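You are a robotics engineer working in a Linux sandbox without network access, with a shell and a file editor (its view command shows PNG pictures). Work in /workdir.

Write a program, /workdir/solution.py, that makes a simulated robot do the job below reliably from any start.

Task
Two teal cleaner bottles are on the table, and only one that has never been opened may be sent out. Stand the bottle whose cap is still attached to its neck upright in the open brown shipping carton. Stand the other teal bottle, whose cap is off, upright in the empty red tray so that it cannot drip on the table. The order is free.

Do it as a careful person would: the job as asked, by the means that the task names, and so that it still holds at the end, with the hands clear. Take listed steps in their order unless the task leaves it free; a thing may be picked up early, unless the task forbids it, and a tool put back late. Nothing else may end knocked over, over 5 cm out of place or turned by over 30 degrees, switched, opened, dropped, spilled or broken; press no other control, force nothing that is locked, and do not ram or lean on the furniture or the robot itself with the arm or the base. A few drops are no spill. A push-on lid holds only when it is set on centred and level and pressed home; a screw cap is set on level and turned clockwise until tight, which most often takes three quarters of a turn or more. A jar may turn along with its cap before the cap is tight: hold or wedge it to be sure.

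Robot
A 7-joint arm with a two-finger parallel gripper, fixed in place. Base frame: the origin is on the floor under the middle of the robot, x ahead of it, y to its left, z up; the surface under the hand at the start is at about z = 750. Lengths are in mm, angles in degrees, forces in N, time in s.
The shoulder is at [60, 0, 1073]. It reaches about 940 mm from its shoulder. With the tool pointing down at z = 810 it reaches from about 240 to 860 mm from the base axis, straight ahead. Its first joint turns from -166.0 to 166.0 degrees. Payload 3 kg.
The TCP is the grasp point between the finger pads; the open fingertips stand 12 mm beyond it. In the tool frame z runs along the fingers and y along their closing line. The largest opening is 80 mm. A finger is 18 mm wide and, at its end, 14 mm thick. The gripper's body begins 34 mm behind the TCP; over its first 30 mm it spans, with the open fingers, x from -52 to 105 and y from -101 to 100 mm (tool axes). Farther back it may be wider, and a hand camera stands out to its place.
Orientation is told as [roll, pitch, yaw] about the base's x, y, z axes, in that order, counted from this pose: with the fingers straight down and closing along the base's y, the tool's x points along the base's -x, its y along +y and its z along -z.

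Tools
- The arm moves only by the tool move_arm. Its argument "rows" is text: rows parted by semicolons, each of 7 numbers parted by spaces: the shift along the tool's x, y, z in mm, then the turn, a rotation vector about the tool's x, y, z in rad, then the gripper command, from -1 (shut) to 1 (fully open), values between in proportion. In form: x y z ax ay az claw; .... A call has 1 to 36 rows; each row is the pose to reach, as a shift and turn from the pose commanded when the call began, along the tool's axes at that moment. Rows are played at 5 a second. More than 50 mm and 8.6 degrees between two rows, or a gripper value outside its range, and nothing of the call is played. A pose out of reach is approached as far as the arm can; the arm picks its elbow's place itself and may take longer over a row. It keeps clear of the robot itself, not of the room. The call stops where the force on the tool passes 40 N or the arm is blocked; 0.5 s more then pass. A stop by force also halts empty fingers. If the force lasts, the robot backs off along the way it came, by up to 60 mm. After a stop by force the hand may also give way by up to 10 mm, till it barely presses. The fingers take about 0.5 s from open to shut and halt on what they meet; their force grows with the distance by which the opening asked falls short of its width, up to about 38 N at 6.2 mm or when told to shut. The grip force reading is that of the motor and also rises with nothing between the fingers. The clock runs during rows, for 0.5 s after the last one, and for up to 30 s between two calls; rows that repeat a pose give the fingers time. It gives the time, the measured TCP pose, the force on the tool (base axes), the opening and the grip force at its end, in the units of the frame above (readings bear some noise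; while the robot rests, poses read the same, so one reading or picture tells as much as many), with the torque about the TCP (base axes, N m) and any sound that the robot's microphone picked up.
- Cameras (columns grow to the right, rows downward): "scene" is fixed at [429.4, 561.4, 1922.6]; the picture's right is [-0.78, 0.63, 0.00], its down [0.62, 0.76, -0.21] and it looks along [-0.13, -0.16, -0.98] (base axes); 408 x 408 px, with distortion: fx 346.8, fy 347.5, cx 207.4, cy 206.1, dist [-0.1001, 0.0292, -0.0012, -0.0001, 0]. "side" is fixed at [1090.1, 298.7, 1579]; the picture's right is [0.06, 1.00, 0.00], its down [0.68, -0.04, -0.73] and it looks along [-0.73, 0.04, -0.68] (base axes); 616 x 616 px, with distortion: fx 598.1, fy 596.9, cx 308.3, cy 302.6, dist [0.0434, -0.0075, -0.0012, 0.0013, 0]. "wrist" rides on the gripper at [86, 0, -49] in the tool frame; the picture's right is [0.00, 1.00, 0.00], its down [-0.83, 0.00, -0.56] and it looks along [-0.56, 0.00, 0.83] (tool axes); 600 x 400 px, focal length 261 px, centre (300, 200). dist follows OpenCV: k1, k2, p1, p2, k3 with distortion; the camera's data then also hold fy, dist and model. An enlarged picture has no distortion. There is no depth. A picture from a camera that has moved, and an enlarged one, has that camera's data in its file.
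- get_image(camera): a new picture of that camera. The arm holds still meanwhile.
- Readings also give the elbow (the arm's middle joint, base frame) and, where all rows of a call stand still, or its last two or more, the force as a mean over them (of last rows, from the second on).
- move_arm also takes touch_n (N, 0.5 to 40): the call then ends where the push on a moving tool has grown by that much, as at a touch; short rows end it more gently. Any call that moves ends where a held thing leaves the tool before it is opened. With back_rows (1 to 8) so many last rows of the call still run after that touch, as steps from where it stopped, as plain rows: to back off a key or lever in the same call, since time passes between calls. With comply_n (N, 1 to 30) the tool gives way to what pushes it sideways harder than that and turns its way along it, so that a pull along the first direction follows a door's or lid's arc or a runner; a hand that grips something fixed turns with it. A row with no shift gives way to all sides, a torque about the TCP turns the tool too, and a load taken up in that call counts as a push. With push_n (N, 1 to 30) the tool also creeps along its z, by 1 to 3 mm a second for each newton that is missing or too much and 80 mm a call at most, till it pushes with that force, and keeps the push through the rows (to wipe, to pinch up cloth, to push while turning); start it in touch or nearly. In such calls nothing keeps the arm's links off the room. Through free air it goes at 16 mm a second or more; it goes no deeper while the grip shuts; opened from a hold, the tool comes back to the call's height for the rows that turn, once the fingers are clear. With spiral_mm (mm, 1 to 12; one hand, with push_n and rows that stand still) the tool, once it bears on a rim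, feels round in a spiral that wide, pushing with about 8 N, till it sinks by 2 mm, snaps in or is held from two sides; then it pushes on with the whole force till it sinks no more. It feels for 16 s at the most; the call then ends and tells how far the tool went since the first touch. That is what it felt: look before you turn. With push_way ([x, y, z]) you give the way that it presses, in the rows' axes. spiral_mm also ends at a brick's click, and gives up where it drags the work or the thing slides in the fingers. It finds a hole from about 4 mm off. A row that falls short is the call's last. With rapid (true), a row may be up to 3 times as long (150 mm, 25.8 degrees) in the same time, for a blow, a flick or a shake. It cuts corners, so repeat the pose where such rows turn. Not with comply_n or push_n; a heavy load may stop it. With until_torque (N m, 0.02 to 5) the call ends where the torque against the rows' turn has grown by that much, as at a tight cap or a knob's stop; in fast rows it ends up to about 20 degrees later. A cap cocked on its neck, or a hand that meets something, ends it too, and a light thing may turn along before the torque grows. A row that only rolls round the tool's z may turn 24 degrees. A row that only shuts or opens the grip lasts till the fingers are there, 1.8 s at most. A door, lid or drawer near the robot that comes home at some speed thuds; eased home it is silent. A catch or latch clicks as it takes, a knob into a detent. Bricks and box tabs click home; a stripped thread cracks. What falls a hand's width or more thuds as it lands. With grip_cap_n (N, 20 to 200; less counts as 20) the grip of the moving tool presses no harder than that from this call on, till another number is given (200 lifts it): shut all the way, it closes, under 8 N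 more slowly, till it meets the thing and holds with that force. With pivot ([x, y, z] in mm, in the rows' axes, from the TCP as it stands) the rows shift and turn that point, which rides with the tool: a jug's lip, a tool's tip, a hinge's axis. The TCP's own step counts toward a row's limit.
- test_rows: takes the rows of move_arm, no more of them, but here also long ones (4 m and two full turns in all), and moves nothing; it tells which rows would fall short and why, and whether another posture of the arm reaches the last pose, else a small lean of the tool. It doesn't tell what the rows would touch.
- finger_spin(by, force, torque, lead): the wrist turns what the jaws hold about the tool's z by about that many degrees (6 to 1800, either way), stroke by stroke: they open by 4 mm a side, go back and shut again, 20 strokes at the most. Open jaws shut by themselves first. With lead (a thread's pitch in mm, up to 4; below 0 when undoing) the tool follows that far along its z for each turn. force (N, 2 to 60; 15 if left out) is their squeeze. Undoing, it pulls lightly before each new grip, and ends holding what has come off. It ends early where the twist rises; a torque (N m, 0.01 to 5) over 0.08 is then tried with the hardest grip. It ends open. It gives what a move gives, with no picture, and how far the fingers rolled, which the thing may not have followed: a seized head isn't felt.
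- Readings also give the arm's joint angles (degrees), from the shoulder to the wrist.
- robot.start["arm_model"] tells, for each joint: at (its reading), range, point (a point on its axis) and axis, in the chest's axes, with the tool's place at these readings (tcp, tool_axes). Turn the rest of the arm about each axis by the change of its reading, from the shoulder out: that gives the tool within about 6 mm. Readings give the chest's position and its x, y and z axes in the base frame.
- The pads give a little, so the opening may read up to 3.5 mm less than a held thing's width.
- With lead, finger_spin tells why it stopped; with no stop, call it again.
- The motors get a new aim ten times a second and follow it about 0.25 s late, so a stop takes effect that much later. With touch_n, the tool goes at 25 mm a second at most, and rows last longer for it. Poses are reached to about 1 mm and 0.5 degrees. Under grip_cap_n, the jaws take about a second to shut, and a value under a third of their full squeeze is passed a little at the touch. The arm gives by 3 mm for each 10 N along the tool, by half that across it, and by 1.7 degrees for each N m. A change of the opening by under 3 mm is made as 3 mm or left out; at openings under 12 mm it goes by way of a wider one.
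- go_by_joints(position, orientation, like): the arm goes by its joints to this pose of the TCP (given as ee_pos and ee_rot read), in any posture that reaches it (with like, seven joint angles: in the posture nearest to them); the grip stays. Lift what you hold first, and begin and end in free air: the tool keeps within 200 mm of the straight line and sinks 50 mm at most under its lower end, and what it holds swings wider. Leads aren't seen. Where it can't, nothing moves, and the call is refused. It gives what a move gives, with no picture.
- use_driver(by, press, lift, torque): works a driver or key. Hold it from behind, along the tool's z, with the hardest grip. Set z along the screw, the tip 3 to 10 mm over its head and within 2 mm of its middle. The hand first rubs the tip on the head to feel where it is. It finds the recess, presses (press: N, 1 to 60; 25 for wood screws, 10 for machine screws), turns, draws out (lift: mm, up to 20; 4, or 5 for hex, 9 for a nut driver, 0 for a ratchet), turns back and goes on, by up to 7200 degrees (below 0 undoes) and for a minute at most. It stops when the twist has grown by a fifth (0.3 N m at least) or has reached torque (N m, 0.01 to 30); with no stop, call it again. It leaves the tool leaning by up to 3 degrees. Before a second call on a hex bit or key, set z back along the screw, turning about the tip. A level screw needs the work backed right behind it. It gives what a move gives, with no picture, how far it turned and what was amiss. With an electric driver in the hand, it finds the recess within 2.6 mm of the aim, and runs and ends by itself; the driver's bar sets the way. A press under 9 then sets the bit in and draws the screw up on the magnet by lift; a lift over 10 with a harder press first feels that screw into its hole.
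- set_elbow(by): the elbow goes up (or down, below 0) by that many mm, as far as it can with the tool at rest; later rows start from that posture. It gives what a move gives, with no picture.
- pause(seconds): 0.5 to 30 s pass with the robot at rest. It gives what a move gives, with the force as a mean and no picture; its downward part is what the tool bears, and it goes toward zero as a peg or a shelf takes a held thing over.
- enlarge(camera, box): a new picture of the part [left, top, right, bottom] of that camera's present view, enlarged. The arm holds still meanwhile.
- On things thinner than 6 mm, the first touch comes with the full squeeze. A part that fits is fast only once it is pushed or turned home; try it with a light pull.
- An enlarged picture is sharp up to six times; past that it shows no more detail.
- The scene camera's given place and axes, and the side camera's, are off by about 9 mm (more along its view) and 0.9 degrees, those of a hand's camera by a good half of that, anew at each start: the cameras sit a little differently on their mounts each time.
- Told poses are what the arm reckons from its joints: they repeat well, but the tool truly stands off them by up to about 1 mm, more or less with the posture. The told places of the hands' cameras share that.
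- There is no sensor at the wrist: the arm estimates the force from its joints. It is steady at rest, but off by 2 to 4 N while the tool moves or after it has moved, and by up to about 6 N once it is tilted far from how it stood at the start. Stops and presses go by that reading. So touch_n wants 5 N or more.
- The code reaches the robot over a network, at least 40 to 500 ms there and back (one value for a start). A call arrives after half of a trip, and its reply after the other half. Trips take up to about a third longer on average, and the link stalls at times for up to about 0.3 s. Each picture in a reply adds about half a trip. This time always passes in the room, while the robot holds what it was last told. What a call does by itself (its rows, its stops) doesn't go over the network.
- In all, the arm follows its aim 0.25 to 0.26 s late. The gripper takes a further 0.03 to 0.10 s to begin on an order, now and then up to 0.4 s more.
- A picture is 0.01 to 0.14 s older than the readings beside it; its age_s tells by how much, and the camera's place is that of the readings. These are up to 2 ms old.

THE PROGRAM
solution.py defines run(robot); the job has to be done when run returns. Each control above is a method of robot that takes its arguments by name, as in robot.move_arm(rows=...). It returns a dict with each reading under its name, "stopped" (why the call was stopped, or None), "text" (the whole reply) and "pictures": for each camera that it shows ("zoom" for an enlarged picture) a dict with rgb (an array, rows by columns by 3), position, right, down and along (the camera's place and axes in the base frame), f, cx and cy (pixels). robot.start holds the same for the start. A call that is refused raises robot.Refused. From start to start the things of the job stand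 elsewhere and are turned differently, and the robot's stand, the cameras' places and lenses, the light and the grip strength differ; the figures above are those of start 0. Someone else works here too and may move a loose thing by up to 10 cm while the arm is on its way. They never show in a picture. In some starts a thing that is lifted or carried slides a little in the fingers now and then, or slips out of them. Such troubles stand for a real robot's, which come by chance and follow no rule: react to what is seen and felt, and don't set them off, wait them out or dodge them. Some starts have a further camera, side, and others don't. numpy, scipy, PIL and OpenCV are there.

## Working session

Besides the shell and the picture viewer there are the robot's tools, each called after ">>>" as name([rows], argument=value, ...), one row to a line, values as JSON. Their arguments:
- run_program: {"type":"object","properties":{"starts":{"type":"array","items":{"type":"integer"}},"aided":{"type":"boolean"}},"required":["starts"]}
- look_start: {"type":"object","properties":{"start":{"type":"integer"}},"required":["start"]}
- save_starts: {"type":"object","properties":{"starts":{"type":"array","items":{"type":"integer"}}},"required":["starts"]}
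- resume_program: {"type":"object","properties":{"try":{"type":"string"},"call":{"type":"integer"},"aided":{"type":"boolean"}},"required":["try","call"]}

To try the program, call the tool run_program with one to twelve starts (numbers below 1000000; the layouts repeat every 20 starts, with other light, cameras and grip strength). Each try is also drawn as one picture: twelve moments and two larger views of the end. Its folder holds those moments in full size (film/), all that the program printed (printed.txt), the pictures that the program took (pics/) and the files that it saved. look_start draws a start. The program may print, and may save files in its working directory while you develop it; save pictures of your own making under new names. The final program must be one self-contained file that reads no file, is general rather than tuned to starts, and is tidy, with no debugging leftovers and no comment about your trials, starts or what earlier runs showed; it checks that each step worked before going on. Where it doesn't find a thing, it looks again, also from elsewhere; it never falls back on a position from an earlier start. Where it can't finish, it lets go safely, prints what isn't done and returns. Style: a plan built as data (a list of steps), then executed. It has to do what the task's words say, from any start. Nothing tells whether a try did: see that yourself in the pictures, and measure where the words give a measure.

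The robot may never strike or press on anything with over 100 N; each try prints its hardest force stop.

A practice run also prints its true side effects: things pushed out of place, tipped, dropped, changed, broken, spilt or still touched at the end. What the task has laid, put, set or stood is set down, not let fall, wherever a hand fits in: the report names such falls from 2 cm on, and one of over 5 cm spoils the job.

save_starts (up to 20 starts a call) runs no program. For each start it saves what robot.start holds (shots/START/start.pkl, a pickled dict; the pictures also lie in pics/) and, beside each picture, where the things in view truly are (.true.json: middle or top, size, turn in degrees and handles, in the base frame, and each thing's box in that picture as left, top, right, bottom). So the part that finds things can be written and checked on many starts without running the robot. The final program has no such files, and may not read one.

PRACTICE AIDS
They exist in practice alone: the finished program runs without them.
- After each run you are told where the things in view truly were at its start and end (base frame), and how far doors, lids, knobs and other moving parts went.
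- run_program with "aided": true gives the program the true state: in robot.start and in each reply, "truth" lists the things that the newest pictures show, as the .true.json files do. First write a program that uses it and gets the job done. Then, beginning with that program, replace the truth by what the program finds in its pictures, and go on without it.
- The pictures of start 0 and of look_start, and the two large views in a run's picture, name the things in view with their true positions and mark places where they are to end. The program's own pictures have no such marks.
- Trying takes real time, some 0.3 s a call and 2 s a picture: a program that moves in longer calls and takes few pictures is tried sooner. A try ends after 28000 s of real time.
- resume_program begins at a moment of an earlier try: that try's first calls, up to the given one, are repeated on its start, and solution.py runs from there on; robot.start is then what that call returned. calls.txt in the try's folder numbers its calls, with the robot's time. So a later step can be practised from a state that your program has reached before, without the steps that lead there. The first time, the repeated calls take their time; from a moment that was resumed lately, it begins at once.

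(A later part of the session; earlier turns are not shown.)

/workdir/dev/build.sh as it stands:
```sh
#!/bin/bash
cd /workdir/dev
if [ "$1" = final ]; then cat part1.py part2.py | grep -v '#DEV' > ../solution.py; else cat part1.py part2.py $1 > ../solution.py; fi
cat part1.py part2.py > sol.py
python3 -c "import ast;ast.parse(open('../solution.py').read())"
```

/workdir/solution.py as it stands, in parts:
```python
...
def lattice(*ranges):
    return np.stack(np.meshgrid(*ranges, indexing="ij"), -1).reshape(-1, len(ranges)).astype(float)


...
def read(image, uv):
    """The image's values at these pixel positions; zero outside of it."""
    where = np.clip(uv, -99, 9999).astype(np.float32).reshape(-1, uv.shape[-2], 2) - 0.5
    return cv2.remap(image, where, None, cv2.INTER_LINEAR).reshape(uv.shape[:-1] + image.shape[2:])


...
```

```bash
cd /workdir; sed -n 1,560p solution.py
```

```text
"""Stand the capped teal bottle in the brown carton and the open one in the red tray.

The things are found by fitting their shapes to pictures of the hand camera, whose mount is
first measured on the finger pads. Each bottle is taken by its neck, carried low, set down by
touch and checked. Lengths are in mm, angles in degrees, all in the robot's base frame.
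"""
from collections import namedtuple
from contextlib import suppress

import cv2
import numpy as np
from scipy.spatial.transform import Rotation

TABLE = 750.0
SHOULDER = np.array([60.0, 0.0, 1073.0])
X, Y, UP = np.eye(3)
CELL = 6.0
GRID = np.dstack(np.meshgrid(np.arange(-600, 1100, CELL), np.arange(-1050, 1050, CELL)))
IN_REACH = np.abs(np.linalg.norm(GRID - SHOULDER[:2], axis=2) - 640) < 340

ON_TABLE = np.diag([4.0, 4, 0, 0, 0, 12])[[0, 1, 5]]
FREELY = np.diag([4.0, 4, 4, 3, 3, 8])

Pose = namedtuple("Pose", "origin axes")
Fit = namedtuple("Fit", "pose in_view on_edges in_colour")


class Setback(Exception):
    """A step did not have the effect that it should have."""


class DeadEnd(Setback):
    """A setback that trying again will hardly cure."""


class FellShort(Setback):
    """The arm did not get to where it was sent."""


class Fallen(Setback):
    """A bottle was found lying or leaning."""


class Blocked(Setback):
    """The hand has no room at the neck of a fallen bottle."""


# ---------------------------------------------------------------- geometry

def turn(axis, degrees):
    return Rotation.from_rotvec(np.radians(degrees) * np.asarray(axis, float)).as_matrix()


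def unit(v):
    return v / (np.linalg.norm(v, axis=-1, keepdims=True) + 1e-9)


def ramp(x, zero, one):
    return np.clip((x - zero) / (one - zero), 0, 1)


def azimuth(v):
    return np.degrees(np.arctan2(v[1], v[0]))


def wrapped(degrees):
    return (degrees + 180) % 360 - 180


def bearing(point):
    return azimuth(point[:2] - SHOULDER[:2])


def radius(point):
    return np.linalg.norm(point[:2] - SHOULDER[:2])


def polar(r, angle, z):
    return np.r_[SHOULDER[:2] + r * turn(UP, angle)[:2, 0], z]


def apart(a, b):
    return np.linalg.norm(a[..., :2] - b[..., :2], axis=-1)


def standing(x, y, yaw):
    return Pose(np.array([x, y, TABLE]), turn(UP, yaw))


def tipped(heading, angle):
    """The pose of a bottle that has tipped this far over its broad side, with its shoulder over the origin."""
    axes = turn(UP, heading - 90) @ turn(X, -angle)
    return Pose(np.r_[-180 * axes[:2, 2], TABLE + 30 * np.sin(np.radians(angle))], axes)


def to_base(pose, points):
    return pose.origin + points @ pose.axes.T


def to_local(pose, points):
    return (points - pose.origin) @ pose.axes


def lean(pose, up=UP):
    return np.degrees(np.arccos(np.clip(pose.axes[:, 2] @ up, -1, 1)))


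def nudged(pose, change, about):
    """The pose turned about one of its own points by change[3:], then shifted by change[:3]."""
    axes = turn(change[3:], 1) @ pose.axes
    return Pose(to_base(pose, about) + change[:3] - axes @ about, axes)


def along_lines(polylines, spacing):
    """Evenly spaced points on these polylines, and the direction of the line at each."""
    points, tangents = [], []
    for corners in map(np.array, polylines):
        for a, b in zip(corners[:-1], corners[1:]):
            n = max(2, int(np.linalg.norm(b - a) / spacing))
            points.append(a + np.outer(np.arange(n) + 0.5, b - a) / n)
            tangents.append(np.tile(unit(b - a), (n, 1)))
    return np.vstack(points), np.vstack(tangents)


def lattice(*ranges):
    return np.stack(np.meshgrid(*ranges, indexing="ij"), -1).reshape(-1, len(ranges)).astype(float)


def climb(score, x, steps, levels):
    """Pattern search for the highest score; each row of steps is one way to vary x."""
    x, steps = np.array(x, float), np.array(steps, float)
    steps = np.diag(steps) if steps.ndim == 1 else steps
    best = score(x)
    for _ in range(levels):
        for _ in range(15):
            before = x
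            for step in steps:
                for trial in (x + step, x - step):
                    value = score(trial)
                    if value > best:
                        x, best = trial, value
                        break
            if x is before:
                break
            value = score(2 * x - before)
            if value > best:
                x, best = 2 * x - before, value
        steps = steps / 2
    return x, best


# ---------------------------------------------------------------- pictures

def blur(image, sigma):
    return cv2.GaussianBlur(image, (0, 0), sigma)


def read(image, uv):
    """The image's values at these pixel positions; zero outside of it."""
    where = np.clip(uv, -99, 9999).astype(np.float32).reshape(-1, uv.shape[-2], 2) - 0.5
    return cv2.remap(image, where, None, cv2.INTER_LINEAR).reshape(uv.shape[:-1] + image.shape[2:])


def doubled(way):
    """Code for the direction of a line, to be multiplied with an edge map."""
    x, y = way[..., 0], way[..., 1]
    return np.stack([y * y - x * x, -2 * x * y], -1)


def edge_map(rgb):
    """Strength and direction of the edges, evened out for the local contrast."""
    dx, dy = (cv2.Sobel(rgb, cv2.CV_32F, *order, scale=1 / 8) for order in ((1, 0), (0, 1)))
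    xx, yy, xy = (dx * dx).sum(2), (dy * dy).sum(2), (dx * dy).sum(2)
    size = np.sqrt(xx + yy) + 1e-3
    return np.dstack([xx - yy, 2 * xy]) / (size * (2 * blur(size, 3) + 5))[..., None]


class View:
    """One picture with its camera, split into layers of colours and edges."""

    def __init__(self, picture, on_hand, mount=np.zeros(4)):
        self.picture = picture
        rgb = blur(picture["rgb"].astype(np.float32), 0.6)
        r, g, b = cv2.split(rgb)
        hue, saturation, value = cv2.split(cv2.cvtColor(rgb, cv2.COLOR_RGB2HSV))
        hue = (hue + 90) % 360 - 90
        cyan = np.minimum(g, b) - r - 0.8 * np.maximum(b - g, 0) - 0.35 * np.maximum(g - b, 0)
        seen = np.pad(np.ones_like(value[4:-4, 4:-4]), 4)
        if on_hand:
            seen[260:, :230] = seen[260:, -230:] = 0
        self.layers = {
            "rgb": rgb,
            "value": value,
            "seen": seen,
            "edges": edge_map(rgb),
            "teal": ramp(cyan / (g + 12), 0.12, 0.32),
            "red": ramp(hue, -2, 4) * ramp(hue, 21, 15) * ramp(saturation, 0.45, 0.6),
            "brown": ramp(hue, 13, 19) * ramp(hue, 44, 36) * ramp(saturation, 0.2, 0.33),
            "bare": ramp(saturation, 0.32, 0.22) * ramp(value, 40, 70),
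        }
        self.blurred = {}
        self.remount(mount)

    def remount(self, mount):
        """Correct the camera's told place by a shift in its own axes and a roll."""
        told = np.array([self.picture[key] for key in ("right", "down", "along")], float).T
        self.camera = Pose(self.picture["position"] + told @ mount[:3], told @ turn(UP, mount[3]))

    def project(self, points):
        lens = self.picture
        local = to_local(self.camera, points)
        depth = np.maximum(local[..., 2], 1)
        x, y = local[..., 0] / depth, local[..., 1] / depth
        if "dist" in lens:
            k1, k2, p1, p2, k3 = lens["dist"]
            rr = np.minimum(x * x + y * y, 1)
            k = 1 + rr * (k1 + rr * (k2 + rr * k3))
            x, y = (x * k + 2 * p1 * x * y + p2 * (rr + 2 * x * x),
                    y * k + 2 * p2 * x * y + p1 * (rr + 2 * y * y))
        return np.stack([lens["f"] * x + lens["cx"], lens.get("fy", lens["f"]) * y + lens["cy"]], -1)

    def layer(self, name, sigma=0):
        if not sigma:
            return self.layers[name]
        if (name, sigma) not in self.blurred:
            self.blurred[name, sigma] = blur(self.layers[name], sigma)
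        return self.blurred[name, sigma]

    def at(self, name, points, sigma=0):
        return read(self.layer(name, sigma), self.project(points))

    def hide(self, points):
        """From now on, leave out the part of the picture that these points span."""
        outline = cv2.convexHull(self.project(points).astype(np.int32))
        for name in ("seen", "teal", "edges"):
            cv2.fillConvexPoly(self.layers[name], outline, 0)
        self.blurred = {}

    def unhidden(self, points):
        return self.at("seen", points) * (1 - self.at("teal", points))

    def edges_along(self, points, tangents, sigma):
        uv = self.project(points)
        way = unit(self.project(points + tangents) - uv)
        return (read(self.layer("edges", sigma), uv) * doubled(way)).sum(-1)


def from_above(views, name, z):
    """Map of a layer on the level plane at z: the mean over the views that show each cell."""
    points = np.dstack([GRID, np.full(GRID.shape[:2], z)])
    total, count = 0, 0
    for view in views:
        seen = view.at("seen", points)[..., None]
        found = edge_map(view.at("rgb", points)) if name == "edges" else view.at(name, points)[..., None]
        total, count = total + seen * found, count + seen
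    return np.squeeze(total / np.maximum(count, 1))


def cell_of(points):
    return (points[..., :2] - GRID[0, 0]) / CELL + 0.5


def correlate(image, offsets, weights):
    """For each cell of a map, the weighted mean of its values at these offsets (mm)."""
    cells = np.round(offsets[:, :2] / CELL).astype(int)
    half = np.abs(cells).max()
    kernel = np.zeros((2 * half + 1, 2 * half + 1), np.float32)
    np.add.at(kernel, (cells[:, 1] + half, cells[:, 0] + half), weights / len(cells))
    return cv2.filter2D(image, -1, kernel, borderType=cv2.BORDER_CONSTANT)


def measure_mount(views, hand):
    """How the hand camera sits, from the outline of the open jaws' black pads.

    hand is the hand's pose in the last view. Returns the mount and the contrast along the outline.
    """
    pad = [(9.1, 42, 8), (9.1, 49.5, 8), (10, 49, -7), (-8.6, 48.8, -7), (-8.6, 43, -7)]
    points, tangents = along_lines([pad, [(x, -y, z) for x, y, z in pad[::-1]]], 1.5)
    points, tangents = to_base(hand, points), tangents @ hand.axes.T
    shade = np.mean([np.log((np.minimum(view.layer("value"), 130) + 20) / 150) for view in views], 0)
    view = views[-1]

    def contrast(image, shifted, gap):
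        uv = view.project(shifted)
        out = unit(view.project(shifted + tangents) - uv)[..., ::-1] * [gap, -gap]
        return (read(image, uv + out) - read(image, uv - out)).mean(-1)

    def score(mount):
        view.remount(mount)
        return contrast(shade, points, 2)

    view.remount(np.zeros(4))
    shifts = lattice(np.arange(-21, 22, 1.5), np.arange(-21, 22, 1.5), np.arange(-30, 31, 2))
    coarse = contrast(blur(shade, 2), points - (shifts @ view.camera.axes.T)[:, None], 4)
    shade = blur(shade, 1)
    return climb(score, np.r_[shifts[coarse.argmax()], 0], [1, 1, 1, 0.3], 4)


# ---------------------------------------------------------------- the things

class Container:
    """An open box of one colour, known by its half length and width, its height and its flaps."""

    def __init__(self, name, colour, length, width, height, flap=None):
        self.name, self.colour, self.height = name, colour, height
        self.least_on_edges = 0.35 if flap else 0.43  # a flap may stand at another angle
        self.inside = np.array([length - 5, width - 5])
        corners = np.array([(1, 1), (-1, 1), (-1, -1), (1, -1), (1, 1)]) * [length, width]
        edges = [np.c_[corners, np.full(5, height)]]
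        self.level_edges = {height: along_lines(edges, CELL)}
        walls = [np.c_[corners, np.full(5, z)] for z in np.linspace(10, height, 4)]
        for side in (1, -1) if flap else ():
            hinge = np.array([(-length, side * width, height), (length, side * width, height)])
            out = np.array([0, side * flap[0], flap[1]])
            edges.append([hinge[0], hinge[0] + out, hinge[1] + out, hinge[1]])
            walls += [hinge + share * out for share in (0.25, 0.5, 0.75, 1)]
        if flap:
            self.level_edges[height + flap[1]] = along_lines([edge[1:3] for edge in edges[1:]], CELL)
        self.edges = along_lines(edges, 8)
        self.walls = along_lines(walls, 10)[0]
        self.opening = lattice(np.linspace(-1, 1, 11), np.linspace(-1, 1, 7), [1]) * np.r_[self.inside - 6, height]

    def search(self, views):
        """The likeliest pose anywhere in reach."""
        colour = from_above(views, self.colour, TABLE + self.height)
        maps = {z: cv2.split(blur(from_above(views, "edges", TABLE + z), 1)) for z in self.level_edges}
        found = []
        for yaw in range(0, 180, 4):
            back = turn(UP, -yaw)
            score = 0
            for z, (points, tangents) in self.level_edges.items():
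                for image, weights in zip(maps[z], doubled(tangents @ back).T):
                    score = score + correlate(image, points @ back, weights)
            score = (score + 0.2) * correlate(colour, self.opening @ back, 1.0) * IN_REACH
            found.append((score.max(), *GRID.reshape(-1, 2)[score.argmax()], yaw))
        return standing(*max(found)[1:]) if max(found)[0] > 0.1 else None

    def fit(self, views, lead):
        """The best pose near the lead, with the shares of it that are in view, on edges and in colour."""
        def score(x, sigma):
            trial = standing(*x)
            points, tangents = to_base(trial, self.edges[0]), self.edges[1] @ trial.axes.T
            return sum(weight @ view.edges_along(points, tangents, sigma) for weight, view in zip(free, views))

        free = [view.unhidden(to_base(lead, self.edges[0])) for view in views]
        x = np.r_[lead.origin[:2], azimuth(lead.axes[:, 0])]
        x, _ = climb(lambda x: score(x, 2.5), x, [3, 3, 1.5], 1)
        x, total = climb(lambda x: score(x, 1), x, [1.5, 1.5, 0.8], 2)
        opening = to_base(standing(*x), self.opening)
        shown = [view.unhidden(opening) for view in views]
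        coloured = sum(weight @ view.at(self.colour, opening) for weight, view in zip(shown, views))
        return Fit(standing(*x), np.max(free, 0).mean(), total / (np.sum(free) + 1), coloured / (np.sum(shown) + 1))

    def confirm(self, views, lead):
        """The best pose near the lead, or None if the views don't bear it out."""
        fit = self.fit(views, lead)
        good = fit.in_view > 0.5 and fit.on_edges > self.least_on_edges and fit.in_colour > 0.7
        return fit.pose if good else None

    def room(self, pose, points):
        """The least level distance from these points to the walls; negative if one is outside."""
        return (self.inside - np.abs(to_local(pose, points)[..., :2])).min()


class Bottle:
    """A bottle made of rings: height, the two half widths, and how square the ring is."""

    BODY = [(0, 47, 28, 2.6), (10, 49.5, 30.2, 2.6), (45, 49.5, 30.2, 2.6), (80, 49.5, 30.2, 2.6),
            (115, 49.5, 30.2, 2.6), (150, 49.5, 30.2, 2.6), (161, 48.8, 29.9, 2.6), (172, 46, 28.6, 2.5),
            (185, 38, 25.4, 2.4), (200, 28.6, 22.3, 2.2), (212, 23, 20, 2), (224, 18.3, 18, 2)]

    def __init__(self, name, capped, top_rings):
        self.name, self.capped = name, capped
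        z, a, b, n = np.array(self.BODY + [(z, r, r, 2) for z, r in top_rings]).T[..., None]
        angles = np.radians(np.arange(0, 360, 10))
        c, s = np.cos(angles), np.sin(angles)
        scale = (np.abs(c) ** n + np.abs(s) ** n) ** (-1 / n)
        self.rings = np.dstack([a * scale * c, b * scale * s, z + 0 * angles])
        self.around = (np.roll(self.rings, -1, 1) - np.roll(self.rings, 1, 1)) / 2
        self.normals = unit(np.cross(self.around, np.gradient(self.rings, axis=0)))
        self.top, self.neck_width = z[-1, 0], 2 * a[-2, 0]
        self.walls = np.vstack([self.rings[:, ::2].reshape(-1, 3), self.rings[-1, ::2] + (251 - self.top) * UP])
        self.core = (self.rings[4::2, ::6] * [0.55, 0.8, 1]).reshape(-1, 3)
        self.unlabelled = (self.rings[[1, 6, 8, 9, 10, -2], ::6] * [0.8, 0.8, 1]).reshape(-1, 3)

    def outline(self, eye):
        """Points where lines of sight from the eye graze the surface, with their normals."""
        both = np.dstack([self.rings, self.normals])
        facing = ((eye - self.rings) * self.normals).sum(2)
        found = []
        for a, b, p, q in ((facing, np.roll(facing, 1, 1), both, np.roll(both, 1, 1)),
                           (facing[1:], facing[:-1], both[1:], both[:-1])):
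            cut = a * b < 0
            found.append(p[cut] + (q[cut] - p[cut]) * (a[cut] / (a[cut] - b[cut]))[:, None])
        return np.hsplit(np.vstack(found), 2)

    def match(self, views, pose, sigma):
        """How well the outline and the top rim lie on teal-backed edges."""
        total, count = 0, 0
        for view in views:
            points, normals = self.outline(to_local(pose, view.camera.origin))
            if not len(points):
                continue
            uv = view.project(to_base(pose, points))
            out = unit(view.project(to_base(pose, points + normals)) - uv)
            teal, gap = view.layer("teal", sigma), (2 + sigma) * out
            step = read(teal, uv - gap) - read(teal, uv + gap)
            edge = -(read(view.layer("edges", sigma), uv) * doubled(out)).sum(1)
            rim = view.edges_along(to_base(pose, self.rings[-1]), unit(self.around[-1]) @ pose.axes.T, sigma)
            total += (edge + 0.5 * step).mean() + rim.mean()
            count += read(view.layer("seen"), uv).mean()
        return total / max(count, 1)

    def refine(self, views, pose, ways, about=120 * UP):
        """The best pose that these ways of moving reach from this one, and its match."""
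        change = np.zeros(6)
        for sigma, size, levels in ((3, 1, 2), (1, 0.4, 3)):
            change, value = climb(lambda c: self.match(views, nudged(pose, c, about), sigma),
                                  change, size * ways, levels)
        return nudged(pose, change, about), value

    def best_fit(self, views, starts, ways, about=120 * UP):
        return max((self.refine(views, start, ways, about) for start in starts), key=lambda fit: fit[1])

    def filled(self, views, points):
        """The share of these points that the views show as teal."""
        seen = sum(view.at("seen", points).mean(-1) for view in views)
        teal = sum((view.at("seen", points) * view.at("teal", points, 1)).mean(-1) for view in views)
        return teal / np.maximum(seen, 0.8)

    def mouth_shade(self, views, pose):
        """Brightness of the top over that of the shoulder (an open mouth is dark); nan if it is out of view."""
        top = to_base(pose, self.rings[-1] * [0.6, 0.6, 1])
        shoulder = to_base(pose, self.rings[9])
        ratios = [np.median(view.at("value", top)) / (np.percentile(view.at("value", shoulder), 70) + 1)
                  for view in views if view.at("seen", top).min() > 0.5]
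        return np.median(ratios) if ratios else np.nan

    def is_it(self, views, pose, value):
        """Whether this fit is good, and the top is what this bottle's top should be."""
        return value > 0.78 and cap_evidence(views, pose) * (1 if self.capped else -1) > 0

    def search(self, views):
        """Where this bottle most likely stands upright in the views, or None."""
        spots = GRID[IN_REACH & (from_above(views, "teal", TABLE + 190) > 0.3)][:30000]
        if not len(spots):
            return None
        fill = self.filled(views, np.c_[spots, np.full(len(spots), TABLE)][:, None] + self.core)
        fits = []
        while len(fits) < 10 and fill.max() > 0.55:
            spot = spots[fill.argmax()]
            fill[apart(spots, spot) < 18] = 0
            rough = [climb(lambda x: self.match(views, standing(*x), 4), [*spot, yaw], [6, 6, 20], 1)
                     for yaw in (0, 60, 120)]
            fits.append(self.refine(views, standing(*max(rough, key=lambda fit: fit[1])[0]), ON_TABLE))
            fill[apart(spots, fits[-1][0].origin) < 30] = 0
        fits.sort(key=lambda fit: -fit[1])
        sure = [pose for pose, value in fits if self.is_it(views, pose, value)]
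        top_unseen = [pose for pose, value in fits if value > 1 and np.isnan(self.mouth_shade(views, pose))]
        return next(iter(sure + top_unseen), None)

    def fallen_leads(self, views):
        """The likeliest poses in which a bottle may lie or lean in the views."""
        teal = np.maximum(from_above(views, "teal", TABLE + 50), from_above(views, "teal", TABLE + 150))
        spots = GRID[::2, ::2][(teal > 0.2)[::2, ::2]][:10000]
        if not len(spots):
            return []
        shifts, leads = np.c_[spots, np.zeros(len(spots))], []
        for heading, angle in lattice(np.arange(0, 360, 12), [30, 50, 70, 88]):
            pose = tipped(heading, angle)
            fill = self.filled(views, shifts[:, None] + to_base(pose, self.unlabelled))
            for shift in shifts[np.argsort(-fill)[:3]]:
                leads.append(Pose(pose.origin + shift, pose.axes))
        return sorted(leads, key=lambda lead: -self.match(views, lead, 4))[:8]

    def confirm_fallen(self, views, leads):
        """The best pose near these leads, or None unless the views show a bottle lying or leaning there."""
        if not leads:
            return None
        pose, value = self.best_fit(views, leads, FREELY)
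        upright = [standing(*to_base(pose, z * UP)[:2], azimuth(pose.axes[:, 0])) for z in (120, 220)]
        if lean(pose) < 8 or self.filled(views, to_base(pose, self.unlabelled)) < 0.4:
            return None
        if value < max(0.7, self.best_fit(views, upright, ON_TABLE)[1]):
            return None
        if lean(pose) > 70:
            foot_in_air = to_base(pose, self.rings[0])[:, 2].min() - TABLE
            down = np.degrees(foot_in_air / self.top) * unit(np.cross(pose.axes[:, 2], UP))
            pose = nudged(pose, np.r_[0, 0, 0, down], self.top * UP)
        return Pose(pose.origin + max(TABLE - to_base(pose, self.rings)[..., 2].min(), 0) * UP, pose.axes)

    def confirm(self, views, pose):
        """The best upright pose near this one, or None if the views don't bear it out."""
        pose, value = self.refine(views, standing(*pose.origin[:2], azimuth(pose.axes[:, 0])), ON_TABLE)
        return pose if self.is_it(views, pose, value) else None


def cap_evidence(views, pose):
    """Above zero if the bottle that stands here has a cap, by its outline and the shade of its top."""
    with_cap = CAPPED.refine(views, pose, ON_TABLE)[1]
    pose, without_cap = OPEN.refine(views, pose, ON_TABLE)
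    return with_cap - without_cap + OPEN.mouth_shade(views, pose) - 0.4


CARTON = Container("brown carton", "brown", 119, 89, 100, flap=(38, 81))
TRAY = Container("red tray", "red", 130, 75, 50)
CAPPED = Bottle("capped bottle", True, [(228, 17.5), (229, 19.2), (236, 19.2), (243, 19.2), (250, 19.1), (252, 18.3)])
OPEN = Bottle("open bottle", False, [(230, 17), (235, 16.9)])


# ---------------------------------------------------------------- the arm

GRIP = 235.0        # height on a bottle at which the pads hold it
CARRY = 74.0        # least height of a carried bottle's foot over the table
TWIST = -15.0       # the usual twist: the hand camera looks back from the far side
SLANT = 5.0         # a carried bottle may lean this much, foot outward, where the arm's reach ends
FULL_STRETCH = 705  # the most that is asked of the arm, from shoulder to wrist
TOOL_DOWN = np.diag([-1.0, 1.0, -1.0])
HAND_BOXES = np.array([[(-11, 38, -34), (11, 70, 12)], [(-11, -70, -34), (11, -38, 12)],
                       [(-52, -101, -64), (105, 101, -34)], [(-60, -105, -210), (110, 105, -64)]])


def hand_at(aim):
    """The hand's pose for an aim: x, y, z, twist from the outward bearing, and forward tilt."""
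    axes = turn(UP, bearing(aim) + aim[3]) @ turn(Y, -aim[4]) @ np.diag([1.0, -1.0, -1.0])
    return Pose(np.array(aim[:3], float), axes)


def shifted(aim, shift):
    return np.r_[aim[:3] + shift, aim[3:]]


def backed_off(aim, distance):
    return shifted(aim, -distance * hand_at(aim).axes[:, 2])


def stretch(aim):
    """The distance from the shoulder to the wrist."""
    hand = hand_at(aim)
    along = hand.axes[:, 2]
    arm = hand.origin - 207 * along - SHOULDER
    return np.linalg.norm(arm - 88 * unit(arm - (arm @ along) * along))


def hand_clearance(aim, points):
    """The least distance from the open hand to these points and to the table."""
    hand = hand_at(aim)
    middle, half = HAND_BOXES.mean(1), np.ptp(HAND_BOXES, axis=1) / 2
    lowest = (to_base(hand, middle)[:, 2] - half @ np.abs(hand.axes[2])).min()
    outside = (np.abs(to_local(hand, points)[:, None] - middle) - half).max(2)
    return min(lowest - TABLE, outside.min(initial=999))


def drawn_in(aim):
    """The aim, moved towards the shoulder if it would overstretch the arm."""
    return np.r_[polar(radius(aim) - 1.3 * max(stretch(aim) - 690, 0), bearing(aim), aim[2]), aim[3:]]


def raising(bottle, pose, aim, last_twist):
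    """Aims that roll a held bottle upright over the lowest point of its foot, then lift it over that point."""
```

```bash
cd /workdir; sed -n 560,900p solution.py
```

```text
    """Aims that roll a held bottle upright over the lowest point of its foot, then lift it over that point."""
    hinge, across = unit(np.cross(pose.axes[:, 2], UP)), hand_at(aim).axes[:, 1]
    edge = min(bottle.rings[0], key=lambda point: point @ pose.axes[2])
    pivot = to_base(pose, edge)
    spin = last_twist - aim[3] + wrapped(bearing(pivot) - bearing(aim))
    aims = []
    for share in np.linspace(0, 1, 9):
        axes = turn(UP, share ** 2 * spin) @ turn(hinge, share * lean(pose)) @ pose.axes
        point = pivot + axes @ (to_local(pose, aim[:3]) - edge)
        twist = aim[3] + share ** 2 * spin + wrapped(bearing(aim) - bearing(point))
        aims.append(np.r_[point, twist, aim[4] + share * lean(pose) * (hinge @ across)])
    return aims + [shifted(aims[-1], 10 * UP), shifted(aims[-1], 10 * UP + axes @ edge)]


class Arm:
    """The arm, its jaws and its camera."""

    def __init__(self, robot):
        self.robot, self.reply = robot, robot.start
        self.opening = 80.0
        self.mount = np.zeros(4)

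    @property
    def pose(self):
        turned = Rotation.from_euler("xyz", self.reply["ee_rot"], degrees=True).as_matrix()
        return Pose(np.array(self.reply["ee_pos"], float), turned @ TOOL_DOWN)

    @property
    def aim(self):
        origin, axes = self.pose
        heading = azimuth(axes[:, 1]) + 90
        tilt = np.degrees(np.arctan2(axes[:, 2] @ turn(UP, heading)[:, 0], -axes[2, 2]))
        return np.r_[origin, (heading - bearing(origin) + 315) % 360 - 315, tilt]

    @property
    def holding(self):
        return self.opening == 0 and self.reply["width"] > 28

    def poses_through(self, aims, pace, turn_pace):
        """Poses from here through these aims, at most pace mm and turn_pace degrees apart."""
        path = np.array([self.aim, *aims], float)
        moves = np.diff(path, axis=0)
        turns = np.hypot(np.diff([bearing(aim) + aim[3] for aim in path]), moves[:, 4])
        effort = np.maximum(np.linalg.norm(moves[:, :3], axis=1) / pace, turns / turn_pace)
        effort = np.r_[0, np.cumsum(effort + 1e-6)]
        marks = np.linspace(0, effort[-1], int(np.ceil(effort[-1])) + 1)[1:]
        return [hand_at([np.interp(mark, effort, column) for column in path.T]) for mark in marks]

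    def rows_to(self, poses):
        """Rows of shift and turn from here to these poses; the turns run on past half a circle."""
        hand = self.pose
        rows = [np.r_[to_local(hand, origin), Rotation.from_matrix(hand.axes.T @ axes).as_rotvec()]
                for origin, axes in poses]
        for before, row in zip(rows, rows[1:]):
            if np.linalg.norm(row[3:] - before[3:]) > np.pi:
                row[3:] -= 2 * np.pi * unit(row[3:])
        return rows

    def as_text(self, rows):
        return ";".join(" ".join(f"{value:.4f}" for value in (*row, self.opening / 40 - 1)) for row in rows)

    def can_follow(self, aims):
        rows = self.rows_to(self.poses_through(aims, 200, 22))
        reply = self.robot.test_rows(rows=self.as_text(rows[:36]))
        return "would fall short" not in reply["text"]

    def play(self, rows, **options):
        """Play rows of shift and turn with the jaws as they are set; returns why it stopped."""
        self.reply = self.robot.move_arm(rows=self.as_text(rows), **options)
        return self.reply["stopped"]

    def set_jaws(self, opening, rows):
        self.opening = opening
        self.play(np.zeros((rows, 6)))

    def move(self, *aims, pace=40, within=6, **options):
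        """Go through these aims at pace mm a row. With touch_n, returns whether it touched."""
        poses, loaded = self.poses_through(aims, pace, 6), self.holding
        poses.append(poses[-1])
        for first in range(0, len(poses), 36):
            part = poses[first:first + 36]
            stopped = self.play(self.rows_to(part), **options)
            if loaded and not self.holding:
                raise Setback("the bottle slipped out of the fingers")
            if stopped and "touch_n" in options:
                return True
            if stopped:
                raise Setback(f"the arm stopped: {stopped}")
            if np.linalg.norm(self.pose.origin - part[-1].origin) > (within if part[-1] is poses[-1] else 40):
                raise FellShort("the arm fell short of its aim")
        return False

    def view(self):
        return View(self.robot.get_image(camera="wrist")["pictures"]["wrist"], True, self.mount)

    def rise(self):
        """Bring the hand straight up, clear of the things on the table."""
        aim = self.aim
        tilt = np.clip(aim[4], -10, 30)
        if aim[2] < 1040:
            self.move(drawn_in(np.r_[aim[:2], 1050, aim[3], (aim[4] + tilt) / 2]), within=np.inf)
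        if aim[2] < 1100:
            self.move(drawn_in(np.r_[polar(max(radius(aim), 420), bearing(aim), 1130), aim[3], tilt]), within=60)

    def unwind(self, aim):
        """Go to this aim by the joints, into a posture like the first one; stay here if there is no way."""
        origin, axes = hand_at(aim)
        angles = Rotation.from_matrix(axes @ TOOL_DOWN).as_euler("xyz", degrees=True)
        with suppress(self.robot.Refused):
            self.reply = self.robot.go_by_joints(position=origin.tolist(), orientation=angles.tolist(),
                                                 like=self.robot.start["joint angles"])

    def look_from(self, aim):
        try:
            self.rise()
            self.move(aim, within=40)
        except FellShort:
            self.unwind(aim)
        return self.view()

    def look_at(self, point):
        r = radius(point)
        tilt = 22 + 0.1 * np.clip(r - 680, 0, 200)
        return self.look_from(np.r_[polar(np.clip(r - 40, 380, 640), bearing(point), 1200), TWIST, tilt])


# ---------------------------------------------------------------- the way to carry a bottle

class Terrain:
    """Heights of the known things, and what a fall would risk at each place."""

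    FOOT = np.vstack([OPEN.rings[1, ::2, :2], OPEN.rings[1, ::9, :2] / 2])

    def __init__(self, points, bare, on_table):
        heights = np.zeros(GRID.shape[:2], np.float32)
        cells = np.clip(cell_of(points).astype(int), 0, np.array(heights.shape[::-1]) - 1)
        np.maximum.at(heights, (cells[:, 1], cells[:, 0]), points[:, 2] - TABLE)
        self.heights = cv2.dilate(heights, cv2.getStructuringElement(cv2.MORPH_ELLIPSE, (7, 7)))
        # The table surely spans the places where things stand, and runs on behind them.
        behind = on_table[:, :2] + 200 * unit(on_table[:, :2].mean(0) - SHOULDER[:2])
        outline = cv2.convexHull(cell_of(np.vstack([on_table[:, :2], behind])).astype(np.int32))
        table = cv2.fillConvexPoly(np.zeros(heights.shape, np.uint8), outline, 1) * IN_REACH
        inland = CELL * cv2.distanceTransform(table, cv2.DIST_L2, 3)
        self.risk = 4 + 5 * (1 - bare) + 3 * ramp(inland, 90, 20) + 100 * ramp(inland, 20, 0)

    def highest_under(self, spots, yaw):
        """The highest thing under a bottle at these spots that keeps this yaw to the bearing."""
        heading = unit(spots - SHOULDER[:2]).view(complex) * np.exp(1j * np.radians(yaw))
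        foot = spots.view(complex) + heading * (self.FOOT @ [1, 1j])
        cells = cell_of(np.stack([foot.real, foot.imag], -1))
        return read(self.heights, cells.reshape(len(spots), -1, 2)).reshape(foot.shape).max(-1)

    def route(self, start, goal, yaw):
        """Places for the bottle's foot from start to goal, low and over bare table where it can be.

        yaw is the bottle's yaw counted from the bearing.
        """
        start, goal = start[:2], goal[:2]
        choices = lattice(np.radians(np.arange(0, 360, 10)), np.arange(-160, 161, 40), np.arange(-160, 161, 40))
        gate = goal + min(200, 0.8 * apart(start, goal)) * np.c_[np.cos(choices[:, 0]), np.sin(choices[:, 0])]
        corners = np.stack(np.broadcast_arrays(start, (start + gate) / 2 + choices[:, 1:], gate, goal), 1)
        share = (np.arange(15)[:, None] + 0.5) / 15
        legs = np.diff(corners, axis=1)[:, :, None]
        spots = (corners[:, :-1, None] + share * legs).reshape(len(corners), -1, 2)
        under = self.highest_under(spots, yaw)
        risk = read(self.risk, cell_of(spots)) + 3 * (under > 20) + 0.04 * under + 30 * (under > 220)
        best = corners[(risk * np.repeat(np.linalg.norm(legs, axis=3)[..., 0], 15, 1)).sum(1).argmin()]
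        spots = np.vstack([start, along_lines([best], 6)[0], goal])
        gone = np.r_[0, np.cumsum(apart(spots[1:], spots[:-1]))]
        needed = np.maximum(self.highest_under(spots[None], yaw)[0] + 29, CARRY)
        heights = (needed - 1.5 * np.abs(gone[:, None] - gone)).max(1)
        return np.c_[spots, TABLE + heights]


# ---------------------------------------------------------------- the steps

def other_than(bottle):
    return OPEN if bottle is CAPPED else CAPPED


class Job:
    """What is known about the table, and the steps that a plan is made of."""

    def __init__(self, robot):
        self.robot, self.arm = robot, Arm(robot)
        self.known = {}
        self.bare = np.ones(GRID.shape[:2], np.float32)
        self.middle = self.arm.pose.origin
        self.swept = []         # the views of the last search
        self.held = None        # the bottle's pose in the hand's frame
        self.trail = []         # aims that led here from where the bottle was picked up

    def obstacles(self, bottle):
        return np.vstack([to_base(pose, thing.walls) for thing, pose in self.known.items() if thing is not bottle])

    def terrain(self, bottle):
        points = self.obstacles(None)
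        return Terrain(self.obstacles(bottle), self.bare, points[points[:, 2] < TABLE + 15])

    def route(self, bottle, pose, container):
        """Places for the foot of the bottle from this pose to the middle of the container."""
        yaw = azimuth(pose.axes[:, 0]) - bearing(pose.origin)
        return self.terrain(bottle).route(pose.origin, self.known[container].origin, yaw)

    def sweep(self, point, wide):
        """Views from several places around this point."""
        stations = [(520, 25, 34), (520, 0, 34), (520, -25, 34)]
        if wide:
            stations = [(470, -55, 38), (600, -18, 42), (600, 18, 42), (470, 55, 38), (400, 0, 20)]
        return [self.arm.look_from(np.r_[polar(r, bearing(point) + aside, 1250), TWIST, tilt])
                for r, aside, tilt in stations]

    def find(self, thing):
        """Look closely at the thing where it was last seen, and search wider until it is found."""
        for attempt in range(4):
            lead = self.known.pop(thing, None)
            if lead:
                views = [self.arm.look_at(to_base(lead, 120 * UP))]
                pose = self.spot(thing, views, lead)
                if pose and apart(pose.origin, lead.origin) < 50:
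                    return views
                if pose:
                    continue
            self.swept = self.sweep(lead.origin if lead else self.middle, wide=attempt % 2)
            lead = thing.search(self.swept)
            if lead:
                self.known[thing] = lead
            elif thing in DELIVERIES and self.spot_fallen(thing, self.swept):
                raise Fallen(f"the {thing.name} has fallen over")
        raise DeadEnd(f"the {thing.name} was not found")

    def spot_fallen(self, bottle, views, lead=None):
        """The bottle's pose in these views if it lies or leans, at the lead or anywhere; it is noted as known."""
        other = other_than(bottle)
        for view in views if other in self.known else ():
            view.hide(to_base(self.known[other], other.walls))
        pose = bottle.confirm_fallen(views, [lead] if lead else bottle.fallen_leads(views))
        if pose:
            self.known[bottle] = pose
        return pose

    def spot(self, thing, views, lead):
        """The thing's pose in these views, at the lead or around it; it is noted as known."""
        pose = thing.confirm(views, lead)
        if not pose:
            other = thing.search(views)
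            pose = other and apart(other.origin, lead.origin) < 250 and thing.confirm(views, other)
        if pose:
            self.known[thing] = pose
        return pose

    def survey(self):
        """Look over the table, measure the hand camera's mount and note where the things are."""
        fixed = [View(picture, False) for name, picture in self.robot.start["pictures"].items() if name != "wrist"]
        if fixed:
            teal = blur(from_above(fixed, "teal", TABLE + 150), 4) * IN_REACH
            if teal.max() > 0.2:
                self.middle = GRID[teal > 0.5 * teal.max()].mean(0)
        for wide in (False, True):
            views = self.sweep(self.middle, wide)
            mount, contrast = measure_mount(views, self.arm.pose)
            if contrast > 0.4:
                break
        else:
            raise Setback("the finger pads were not seen")
        self.arm.mount = mount
        for view in views:
            view.remount(mount)
        self.bare = blur(ramp(from_above(views, "bare", TABLE) + from_above(views, "teal", TABLE), 0, 0.7), 6)
        for thing in (CAPPED, OPEN, CARTON, TRAY):
            lead = thing.search(views)
            if lead:
                self.known[thing] = lead

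    def locate(self, bottle, container):
        """Look at the container, then at the bottle and its neighbour."""
        self.find(container)
        views = self.find(bottle)
        other = other_than(bottle)
        if other in self.known and apart(self.known[other].origin, self.known[bottle].origin) < 250:
            self.spot(other, views, self.known[other])

    def choose_grip(self, bottle, container):
        """The least tilt that reaches the whole way, and a twist that keeps the hand off the rest."""
        pose, points = self.known[bottle], self.obstacles(bottle)
        way = self.route(bottle, pose, container)

        def reaches(tilt, foot, slant):
            neck = polar(radius(foot) - GRIP * np.radians(slant), bearing(foot), foot[2] + GRIP)
            return stretch(np.r_[neck, TWIST, tilt + slant]) < FULL_STRETCH - 3

        tilt = next((tilt for tilt in range(0, 45, 2)
                     if reaches(tilt, way[0], 0) and all(reaches(tilt, foot, SLANT) for foot in way)), 45)
        aims = [np.r_[pose.origin + GRIP * UP, TWIST + more, tilt] for more in (0, 15, -20, -40, -60, -80)]
        return max(aims, key=lambda aim: min(hand_clearance(aim, points), 8))

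    def grasp(self, bottle, container):
        """Centre the hand over the bottle by sight, go down and take it by its neck."""
        aim = self.choose_grip(bottle, container)
        for _ in range(4):
            self.arm.move(backed_off(aim, 65))
            pose = self.spot(bottle, [self.arm.view()], self.known[bottle])
            if not pose or apart(pose.origin, aim) > 30:
                raise Setback(f"the {bottle.name} is no longer where it was")
            off, aim[:2] = apart(pose.origin, aim), pose.origin[:2]
            if off < 6:
                break
        self.arm.move(backed_off(aim, 50), aim, pace=15, within=4)
        self.close_on(bottle, pose)

    def close_on(self, bottle, pose):
        self.arm.set_jaws(0, 4)
        if abs(self.arm.reply["width"] - bottle.neck_width) > 3.5:
            raise Setback(f"the fingers did not close on the neck of the {bottle.name}")
        self.note_held(pose)
        self.trail = [self.arm.aim]

    def note_held(self, pose):
        hand = self.arm.pose
        self.held = Pose(to_local(hand, pose.origin), hand.axes.T @ pose.axes)

    def held_pose(self):
        hand = self.arm.pose
        return Pose(to_base(hand, self.held.origin), hand.axes @ self.held.axes)

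    def aim_for(self, foot):
        """The aim that brings the held bottle's foot to this place, as upright as the arm's reach allows."""
        twist, tilt = self.trail[0][3:]
        for slant in np.linspace(0, SLANT + 2, 30):
            aim = np.r_[foot, twist, tilt + slant]
            for _ in range(3):
                aim[:3] = foot - hand_at(aim).axes @ self.held.origin
            if stretch(aim) < FULL_STRETCH:
                break
        return aim

    def carry_towards(self, bottle, container, stop_short):
        """Carry the bottle along a fresh route until it is this far from the container's middle."""
        way, goal = self.route(bottle, self.held_pose(), container), self.known[container].origin
        way = way[:np.flatnonzero(apart(way, goal) >= stop_short).max(initial=0) + 1]
        aims = [self.aim_for(foot) for foot in way]
```

```bash
cd /workdir; sed -n 900,1170p solution.py
```

```text
        aims = [self.aim_for(foot) for foot in way]
        self.trail += aims
        self.arm.move(*aims, pace=20, within=10)

    def glance(self, bottle, container):
        """With the bottle in hand, see how it hangs and whether the container is still in its place."""
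        view, lead, held = self.arm.view(), self.known[container], self.held_pose()
        starts = [Pose(held.origin - slide * UP, held.axes) for slide in (0, 11, 22)]
        pose, value = bottle.best_fit([view], starts, FREELY / 2, about=GRIP * UP)
        if value > 0.5 and lean(pose, held.axes[:, 2]) > 9:
            raise Setback(f"the {bottle.name} hangs askew")
        if value > 0.85 and held.origin[2] - pose.origin[2] > 13 and apart(held.origin, lead.origin) > 15:
            raise Setback(f"the {bottle.name} has slid in the fingers")
        view.hide(to_base(pose, bottle.walls))
        fit = container.fit([view], lead)
        in_place = fit.on_edges > container.least_on_edges and apart(fit.pose.origin, lead.origin) < 15
        if fit.in_view > 0.25 and not in_place and not self.spot(container, [view], lead):
            raise Setback(f"the {container.name} is no longer where it was")

    def lift(self, bottle, container):
        """Lift the bottle gently and straight up, and see that it has come along."""
        self.trail.append(shifted(self.trail[0], CARRY * UP))
        self.arm.move(self.trail[-1], pace=8)
        self.glance(bottle, container)

    def carry(self, bottle, container):
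        """Carry the bottle up to the container and then over its middle, with a look at each place."""
        def way_left():
            return apart(self.held_pose().origin, self.known[container].origin)

        if way_left() > 280:
            self.carry_towards(bottle, container, 215)
            self.glance(bottle, container)
        for _ in range(3):
            self.carry_towards(bottle, container, 0)
            self.glance(bottle, container)
            if way_left() < 15:
                return
        raise Setback(f"the {bottle.name} does not come over the {container.name}")

    def lower(self, bottle, floor):
        """Lower the held bottle until it is felt to stand on this floor; it may have slid down in the fingers."""
        def height():
            return to_base(self.held_pose(), bottle.rings[0])[:, 2].min() - floor

        if height() > 40:
            self.arm.move(shifted(self.arm.aim, (35 - height()) * UP), pace=15, within=10)
        before = np.inf
        for push in (8, 10, 12, 14):
            touched = self.arm.move(shifted(self.arm.aim, -(height() + 12) * UP), pace=3, within=20, touch_n=push)
            if touched and (height() < 4 or before - 3 < height() < 32):
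                return
            before = height()
        raise Setback(f"the {bottle.name} does not come to stand")

    def set_down(self, bottle, container):
        self.arm.move(self.aim_for(np.r_[self.held_pose().origin[:2], TABLE + 39]), pace=15, within=10)
        self.lower(bottle, TABLE + 3)

    def let_go(self, bottle, container=None):
        """Open in two stages and draw back, once the bottle is seen to be free of both fingers."""
        arm = self.arm
        held = self.held_pose()
        pose = self.known[bottle] = standing(*held.origin[:2], azimuth(held.axes[:, 0]))
        for _ in range(4):
            arm.set_jaws(bottle.neck_width + 6, 4)
            arm.set_jaws(80, 2)
            views, across = [arm.view()], arm.pose.axes[:, 1]
            starts = [Pose(pose.origin + aside * across, pose.axes) for aside in (0, -20, 20)]
            fit, value = bottle.best_fit(views, starts, ON_TABLE)
            if value < 0.6 or abs(to_local(arm.pose, to_base(fit, GRIP * UP))[1]) < 14:
                break
            self.rock_free(bottle)
        self.held = None
        arm.move(backed_off(arm.aim, 70), pace=15, within=30)

    def rock_free(self, bottle):
        """A cap clings to a pad: hold the bottle down and rock the hand with the jaws close around it."""
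        arm, aim = self.arm, self.arm.aim
        arm.set_jaws(bottle.neck_width + 10, 3)
        swing = 0.12 * np.sin(np.linspace(0, 2 * np.pi, 17))
        arm.play(np.outer(np.r_[np.zeros(5), swing], [0, 0, 0, 1, 0, 0]), push_n=15, push_way=list(-arm.pose.axes[2]))
        arm.move(shifted(arm.aim, 6 * UP), within=15)
        arm.move(np.r_[aim[:2], arm.aim[2], aim[3:]], within=15)

    def confirm(self, bottle, container):
        """See that the bottle stands upright inside the container."""
        [view] = self.find(bottle)
        pose = self.known[bottle]
        free = bottle.refine([view], pose, FREELY)[0]
        view.hide(to_base(pose, bottle.walls))
        if not self.spot(container, [view], self.known.get(container, pose)):
            self.find(container)
        room = container.room(self.known[container], to_base(pose, bottle.rings[0]))
        if lean(free) > 8 or room < -8:
            raise Setback(f"the {bottle.name} does not stand in the {container.name}")

    def find_raising(self, bottle, pose, least_merit, twist_range=(-280, 15)):
        """Aims from a grip on a fallen bottle's neck to its hanging upright, or None if the hand has no room."""
        neck, others = to_base(pose, (GRIP - 3) * UP) + 2 * UP, self.obstacles(bottle)
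        points = np.vstack([others, to_base(pose, bottle.rings[:10].reshape(-1, 3))])
        first_twist = twist_range[0] + (azimuth(pose.axes[:, 2]) - bearing(neck) - twist_range[0]) % 180

        def merit(way):
            down = [backed_off(way[0], distance) for distance in (200, 150, 100, 50, 0)]
            room = min([hand_clearance(aim, points) for aim in down]
                       + [hand_clearance(aim, others) for aim in [*way[2::2], backed_off(way[-1], 70)]])
            too_far = max(map(stretch, down[1:] + way[2::2])) - 700
            (twist, tilt), (last_twist, last_tilt) = way[0][3:], way[-1][3:]
            awkward = abs(tilt) / 20 + max(abs(last_tilt) - 75, 0) / 8 + abs(last_twist - twist) / 60 + 2 * (twist < -180)
            return min(room, 0) - max(too_far, 0) / 2 - awkward

        ways = [max((raising(bottle, pose, np.r_[neck, twist, tilt], last) for tilt in range(-40, 41, 5)), key=merit)
                for twist, last in lattice(np.arange(first_twist, twist_range[1], 180), [-35, -90, -145, -215])]
        for way in sorted(ways, key=merit, reverse=True):
            if merit(way) < least_merit:
                break
            if self.arm.can_follow([drawn_in(backed_off(way[0], 180)), *way]):
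                return way
        return None

    def choose_raising(self, bottle, pose, **limits):
        way = self.find_raising(bottle, pose, -8, **limits)
        if not way:
            raise Blocked(f"the neck of the fallen {bottle.name} cannot be reached")
        return way

    def choose_pull(self, bottle, pose):
        """A shift over bare table that brings a lying bottle's neck into the open."""
        terrain, body = self.terrain(bottle), to_base(pose, bottle.walls)

        def risk(shift):
            passed = body + np.linspace(0.4, 1, 4)[:, None, None] * shift
            hits = read(terrain.heights, cell_of(passed)) > np.maximum(passed[..., 2] - TABLE, 10)
            return read(terrain.risk, cell_of(passed)).mean() + 200 * hits.mean() + np.linalg.norm(shift) / 60

        shifts = [length * turn(UP, azimuth(-pose.axes[:, 2]) + aside)[:, 0]
                  for length, aside in lattice(range(60, 261, 40), range(-90, 91, 30))]
        for shift in sorted((shift for shift in shifts if risk(shift) < 20), key=risk):
            if all(self.find_raising(bottle, Pose(pose.origin + share * shift, pose.axes), -5) for share in (1, 0.7)):
                return shift
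        raise DeadEnd(f"there is no room to draw the fallen {bottle.name} clear")

    def pull_clear(self, bottle, container):
        """Press the shut fingers lightly on a lying bottle and draw it to where its neck can be taken."""
        arm, pose = self.arm, self.known[bottle]
        shift = self.choose_pull(bottle, pose)
        points = np.vstack([self.obstacles(bottle), to_base(pose, bottle.walls)])

        def merit(aim):
            way = (shifted(aim, 100 * UP), aim, shifted(aim, shift))
            too_far = max(map(stretch, way)) - 700
            return min(4, *(hand_clearance(step, points) for step in way)) - max(too_far, 0) - aim[4] / 20

        tops = [np.r_[ring.mean(0)[:2], ring[:, 2].max() + 12] for ring in to_base(pose, bottle.rings[[3, 2, 4]])]
        aim = max((np.r_[top, *choice] for top in tops for choice in lattice(range(-15, -200, -20), [0, 20])), key=merit)
        if merit(aim) < -6:
            raise DeadEnd(f"the fallen {bottle.name} cannot be reached")
        arm.rise()
        arm.move(drawn_in(np.r_[aim[:2], 1100, aim[3:]]), within=40)
        arm.set_jaws(0, 3)
        arm.move(shifted(aim, 100 * UP), shifted(aim, 25 * UP), pace=25)
        if not arm.move(shifted(aim, -15 * UP), pace=3, touch_n=6):
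            raise Setback(f"the fallen {bottle.name} is no longer where it was")
        arm.move(shifted(arm.aim, shift), pace=4, within=50, push_n=7, push_way=list(-arm.pose.axes[2]))
        self.known[bottle] = Pose(pose.origin + shift, pose.axes)
        arm.move(shifted(arm.aim, 100 * UP), within=20)
        arm.set_jaws(80, 2)

    def grasp_fallen(self, bottle, container):
        """Come down on the neck of a fallen bottle, looking on the way, and take it."""
        arm, pose, views = self.arm, self.known[bottle], list(self.swept)
        way = self.choose_raising(bottle, pose)
        arm.move(drawn_in(np.r_[way[0][:2], 1100, way[0][3], 0]), within=40)
        for distance in (180, 70):
            arm.move(drawn_in(backed_off(way[0], distance)), within=30)
            views.append(arm.view())
            pose = self.spot_fallen(bottle, views, pose)
            if not pose:
                raise Setback(f"the fallen {bottle.name} is no longer where it was")
            way = self.choose_raising(bottle, pose, twist_range=way[0][3] + np.array([-20, 20]))
        # The jaws open only just over the neck, so that they part it from what stands beside it.
        for opening, distance in ((15, bottle.neck_width / 2 + 11), (bottle.neck_width + 16, 0)):
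            arm.set_jaws(opening, 3)
            arm.move(backed_off(way[0], distance), pace=3, touch_n=13)
        if np.linalg.norm(arm.pose.origin - way[0][:3]) > 12:
            raise Blocked(f"something is in the way at the neck of the fallen {bottle.name}")
        self.close_on(bottle, pose)
        self.trail = way

    def stand_up(self, bottle, container):
        """Raise the held bottle along the chosen way and set it down."""
        self.arm.move(*self.trail[1:], pace=12, within=12)
        self.lower(bottle, TABLE)

    def make_safe(self, bottle):
        """After a setback: take a held bottle back, set it down and clear the hand."""
        arm = self.arm
        if self.held and arm.holding:
            here = np.argmin([np.linalg.norm(aim[:3] - arm.pose.origin) for aim in self.trail])
            for action in (lambda: arm.move(*self.trail[max(here, 1):0:-1], pace=20, within=30),
                           lambda: self.lower(bottle, TABLE)):
                with suppress(Setback):
                    action()
        if self.held and arm.holding:
            self.let_go(bottle)
        elif arm.opening < 80:
            if self.held:
                self.known[bottle] = self.held_pose()
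            self.held = None
            arm.set_jaws(min(arm.reply["width"] + 16, 80), 6)
            arm.move(backed_off(arm.aim, 60), pace=15, within=60)
            arm.set_jaws(80, 2)


# ---------------------------------------------------------------- the plan

DELIVERIES = {CAPPED: CARTON, OPEN: TRAY}
DELIVERY = (Job.locate, Job.grasp, Job.lift, Job.carry, Job.set_down, Job.let_go, Job.confirm)
REMEDIES = {Fallen: (Job.grasp_fallen, Job.stand_up, Job.let_go), Blocked: (Job.pull_clear,)}
MOST_SETBACKS = 14

Step = namedtuple("Step", "action things")


def steps(bottle, actions):
    return [Step(action, (bottle, DELIVERIES[bottle])) for action in actions]


def build_plan():
    return [Step(Job.survey, ()), *steps(CAPPED, DELIVERY), *steps(OPEN, DELIVERY), *steps(CAPPED, [Job.confirm])]


def run(robot):
    job, plan = Job(robot), build_plan()
    setbacks, undone = [], []
    while plan:
        step = plan.pop(0)
        try:
            step.action(job, *step.things)
        except (Setback, robot.Refused) as trouble:
            print(f"{step.action.__name__}: {trouble}")
            if not step.things:
                undone = list(DELIVERIES)
                break
            bottle = step.things[0]
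            try:
                job.make_safe(bottle)
            except (Setback, robot.Refused) as further:
                print(f"make_safe: {further}")
            while plan and plan[0].things == step.things:
                plan.pop(0)
            setbacks += [bottle] * (4 if isinstance(trouble, DeadEnd) else 1)
            if setbacks.count(bottle) >= MOST_SETBACKS:
                undone.append(bottle)
                plan = [later for later in plan if later.things != step.things]
            elif isinstance(trouble, DeadEnd):
                plan = plan + steps(bottle, DELIVERY)
            else:
                plan = steps(bottle, REMEDIES.get(type(trouble), ()) + DELIVERY) + plan
    for bottle in undone:
        print(f"Not done: the {bottle.name} does not stand in the {DELIVERIES[bottle].name}.")
    if not undone:
        print("Both bottles stand where they belong.")
```

```bash
cd /workdir/dev; python3 - <<'E'
s=open('part2.py').read()
a="""            awkward = abs(tilt) / 20 + max(abs(last_tilt) - 75, 0) / 8 + abs(last_twist - twist) / 60 + 2 * (twist < -180)
            return min(room, 0) - max(too_far, 0) / 2 - awkward
"""
b="""            awkward = abs(tilt) / 20 + max(abs(last_tilt) - 75, 0) / 8 + abs(last_twist - twist) / 60
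            rolled_over = twist < -180
            return min(room, 0) - max(too_far, 0) / 2 - awkward - 2 * rolled_over
"""
assert s.count(a)==1; s=s.replace(a,b)
a="""        aim = max((np.r_[top, *choice] for top in tops for choice in lattice(range(-15, -200, -20), [0, 20])), key=merit)
"""
b="""        postures = lattice(range(-15, -200, -20), [0, 20])
        aim = max((np.r_[top, posture] for top in tops for posture in postures), key=merit)
"""
assert s.count(a)==1; s=s.replace(a,b)
open('part2.py','w').write(s)
E
./build.sh final; cd ..; awk 'length>120' solution.py; wc -l solution.py; grep -n "DEV\|note(" solution.py; python3 -c "import solution"; cp solution.py dev/final_v83.py; md5sum solution.py
```

```text
1165 solution.py
701fede067315ee7d46a929980f91299  solution.py
```

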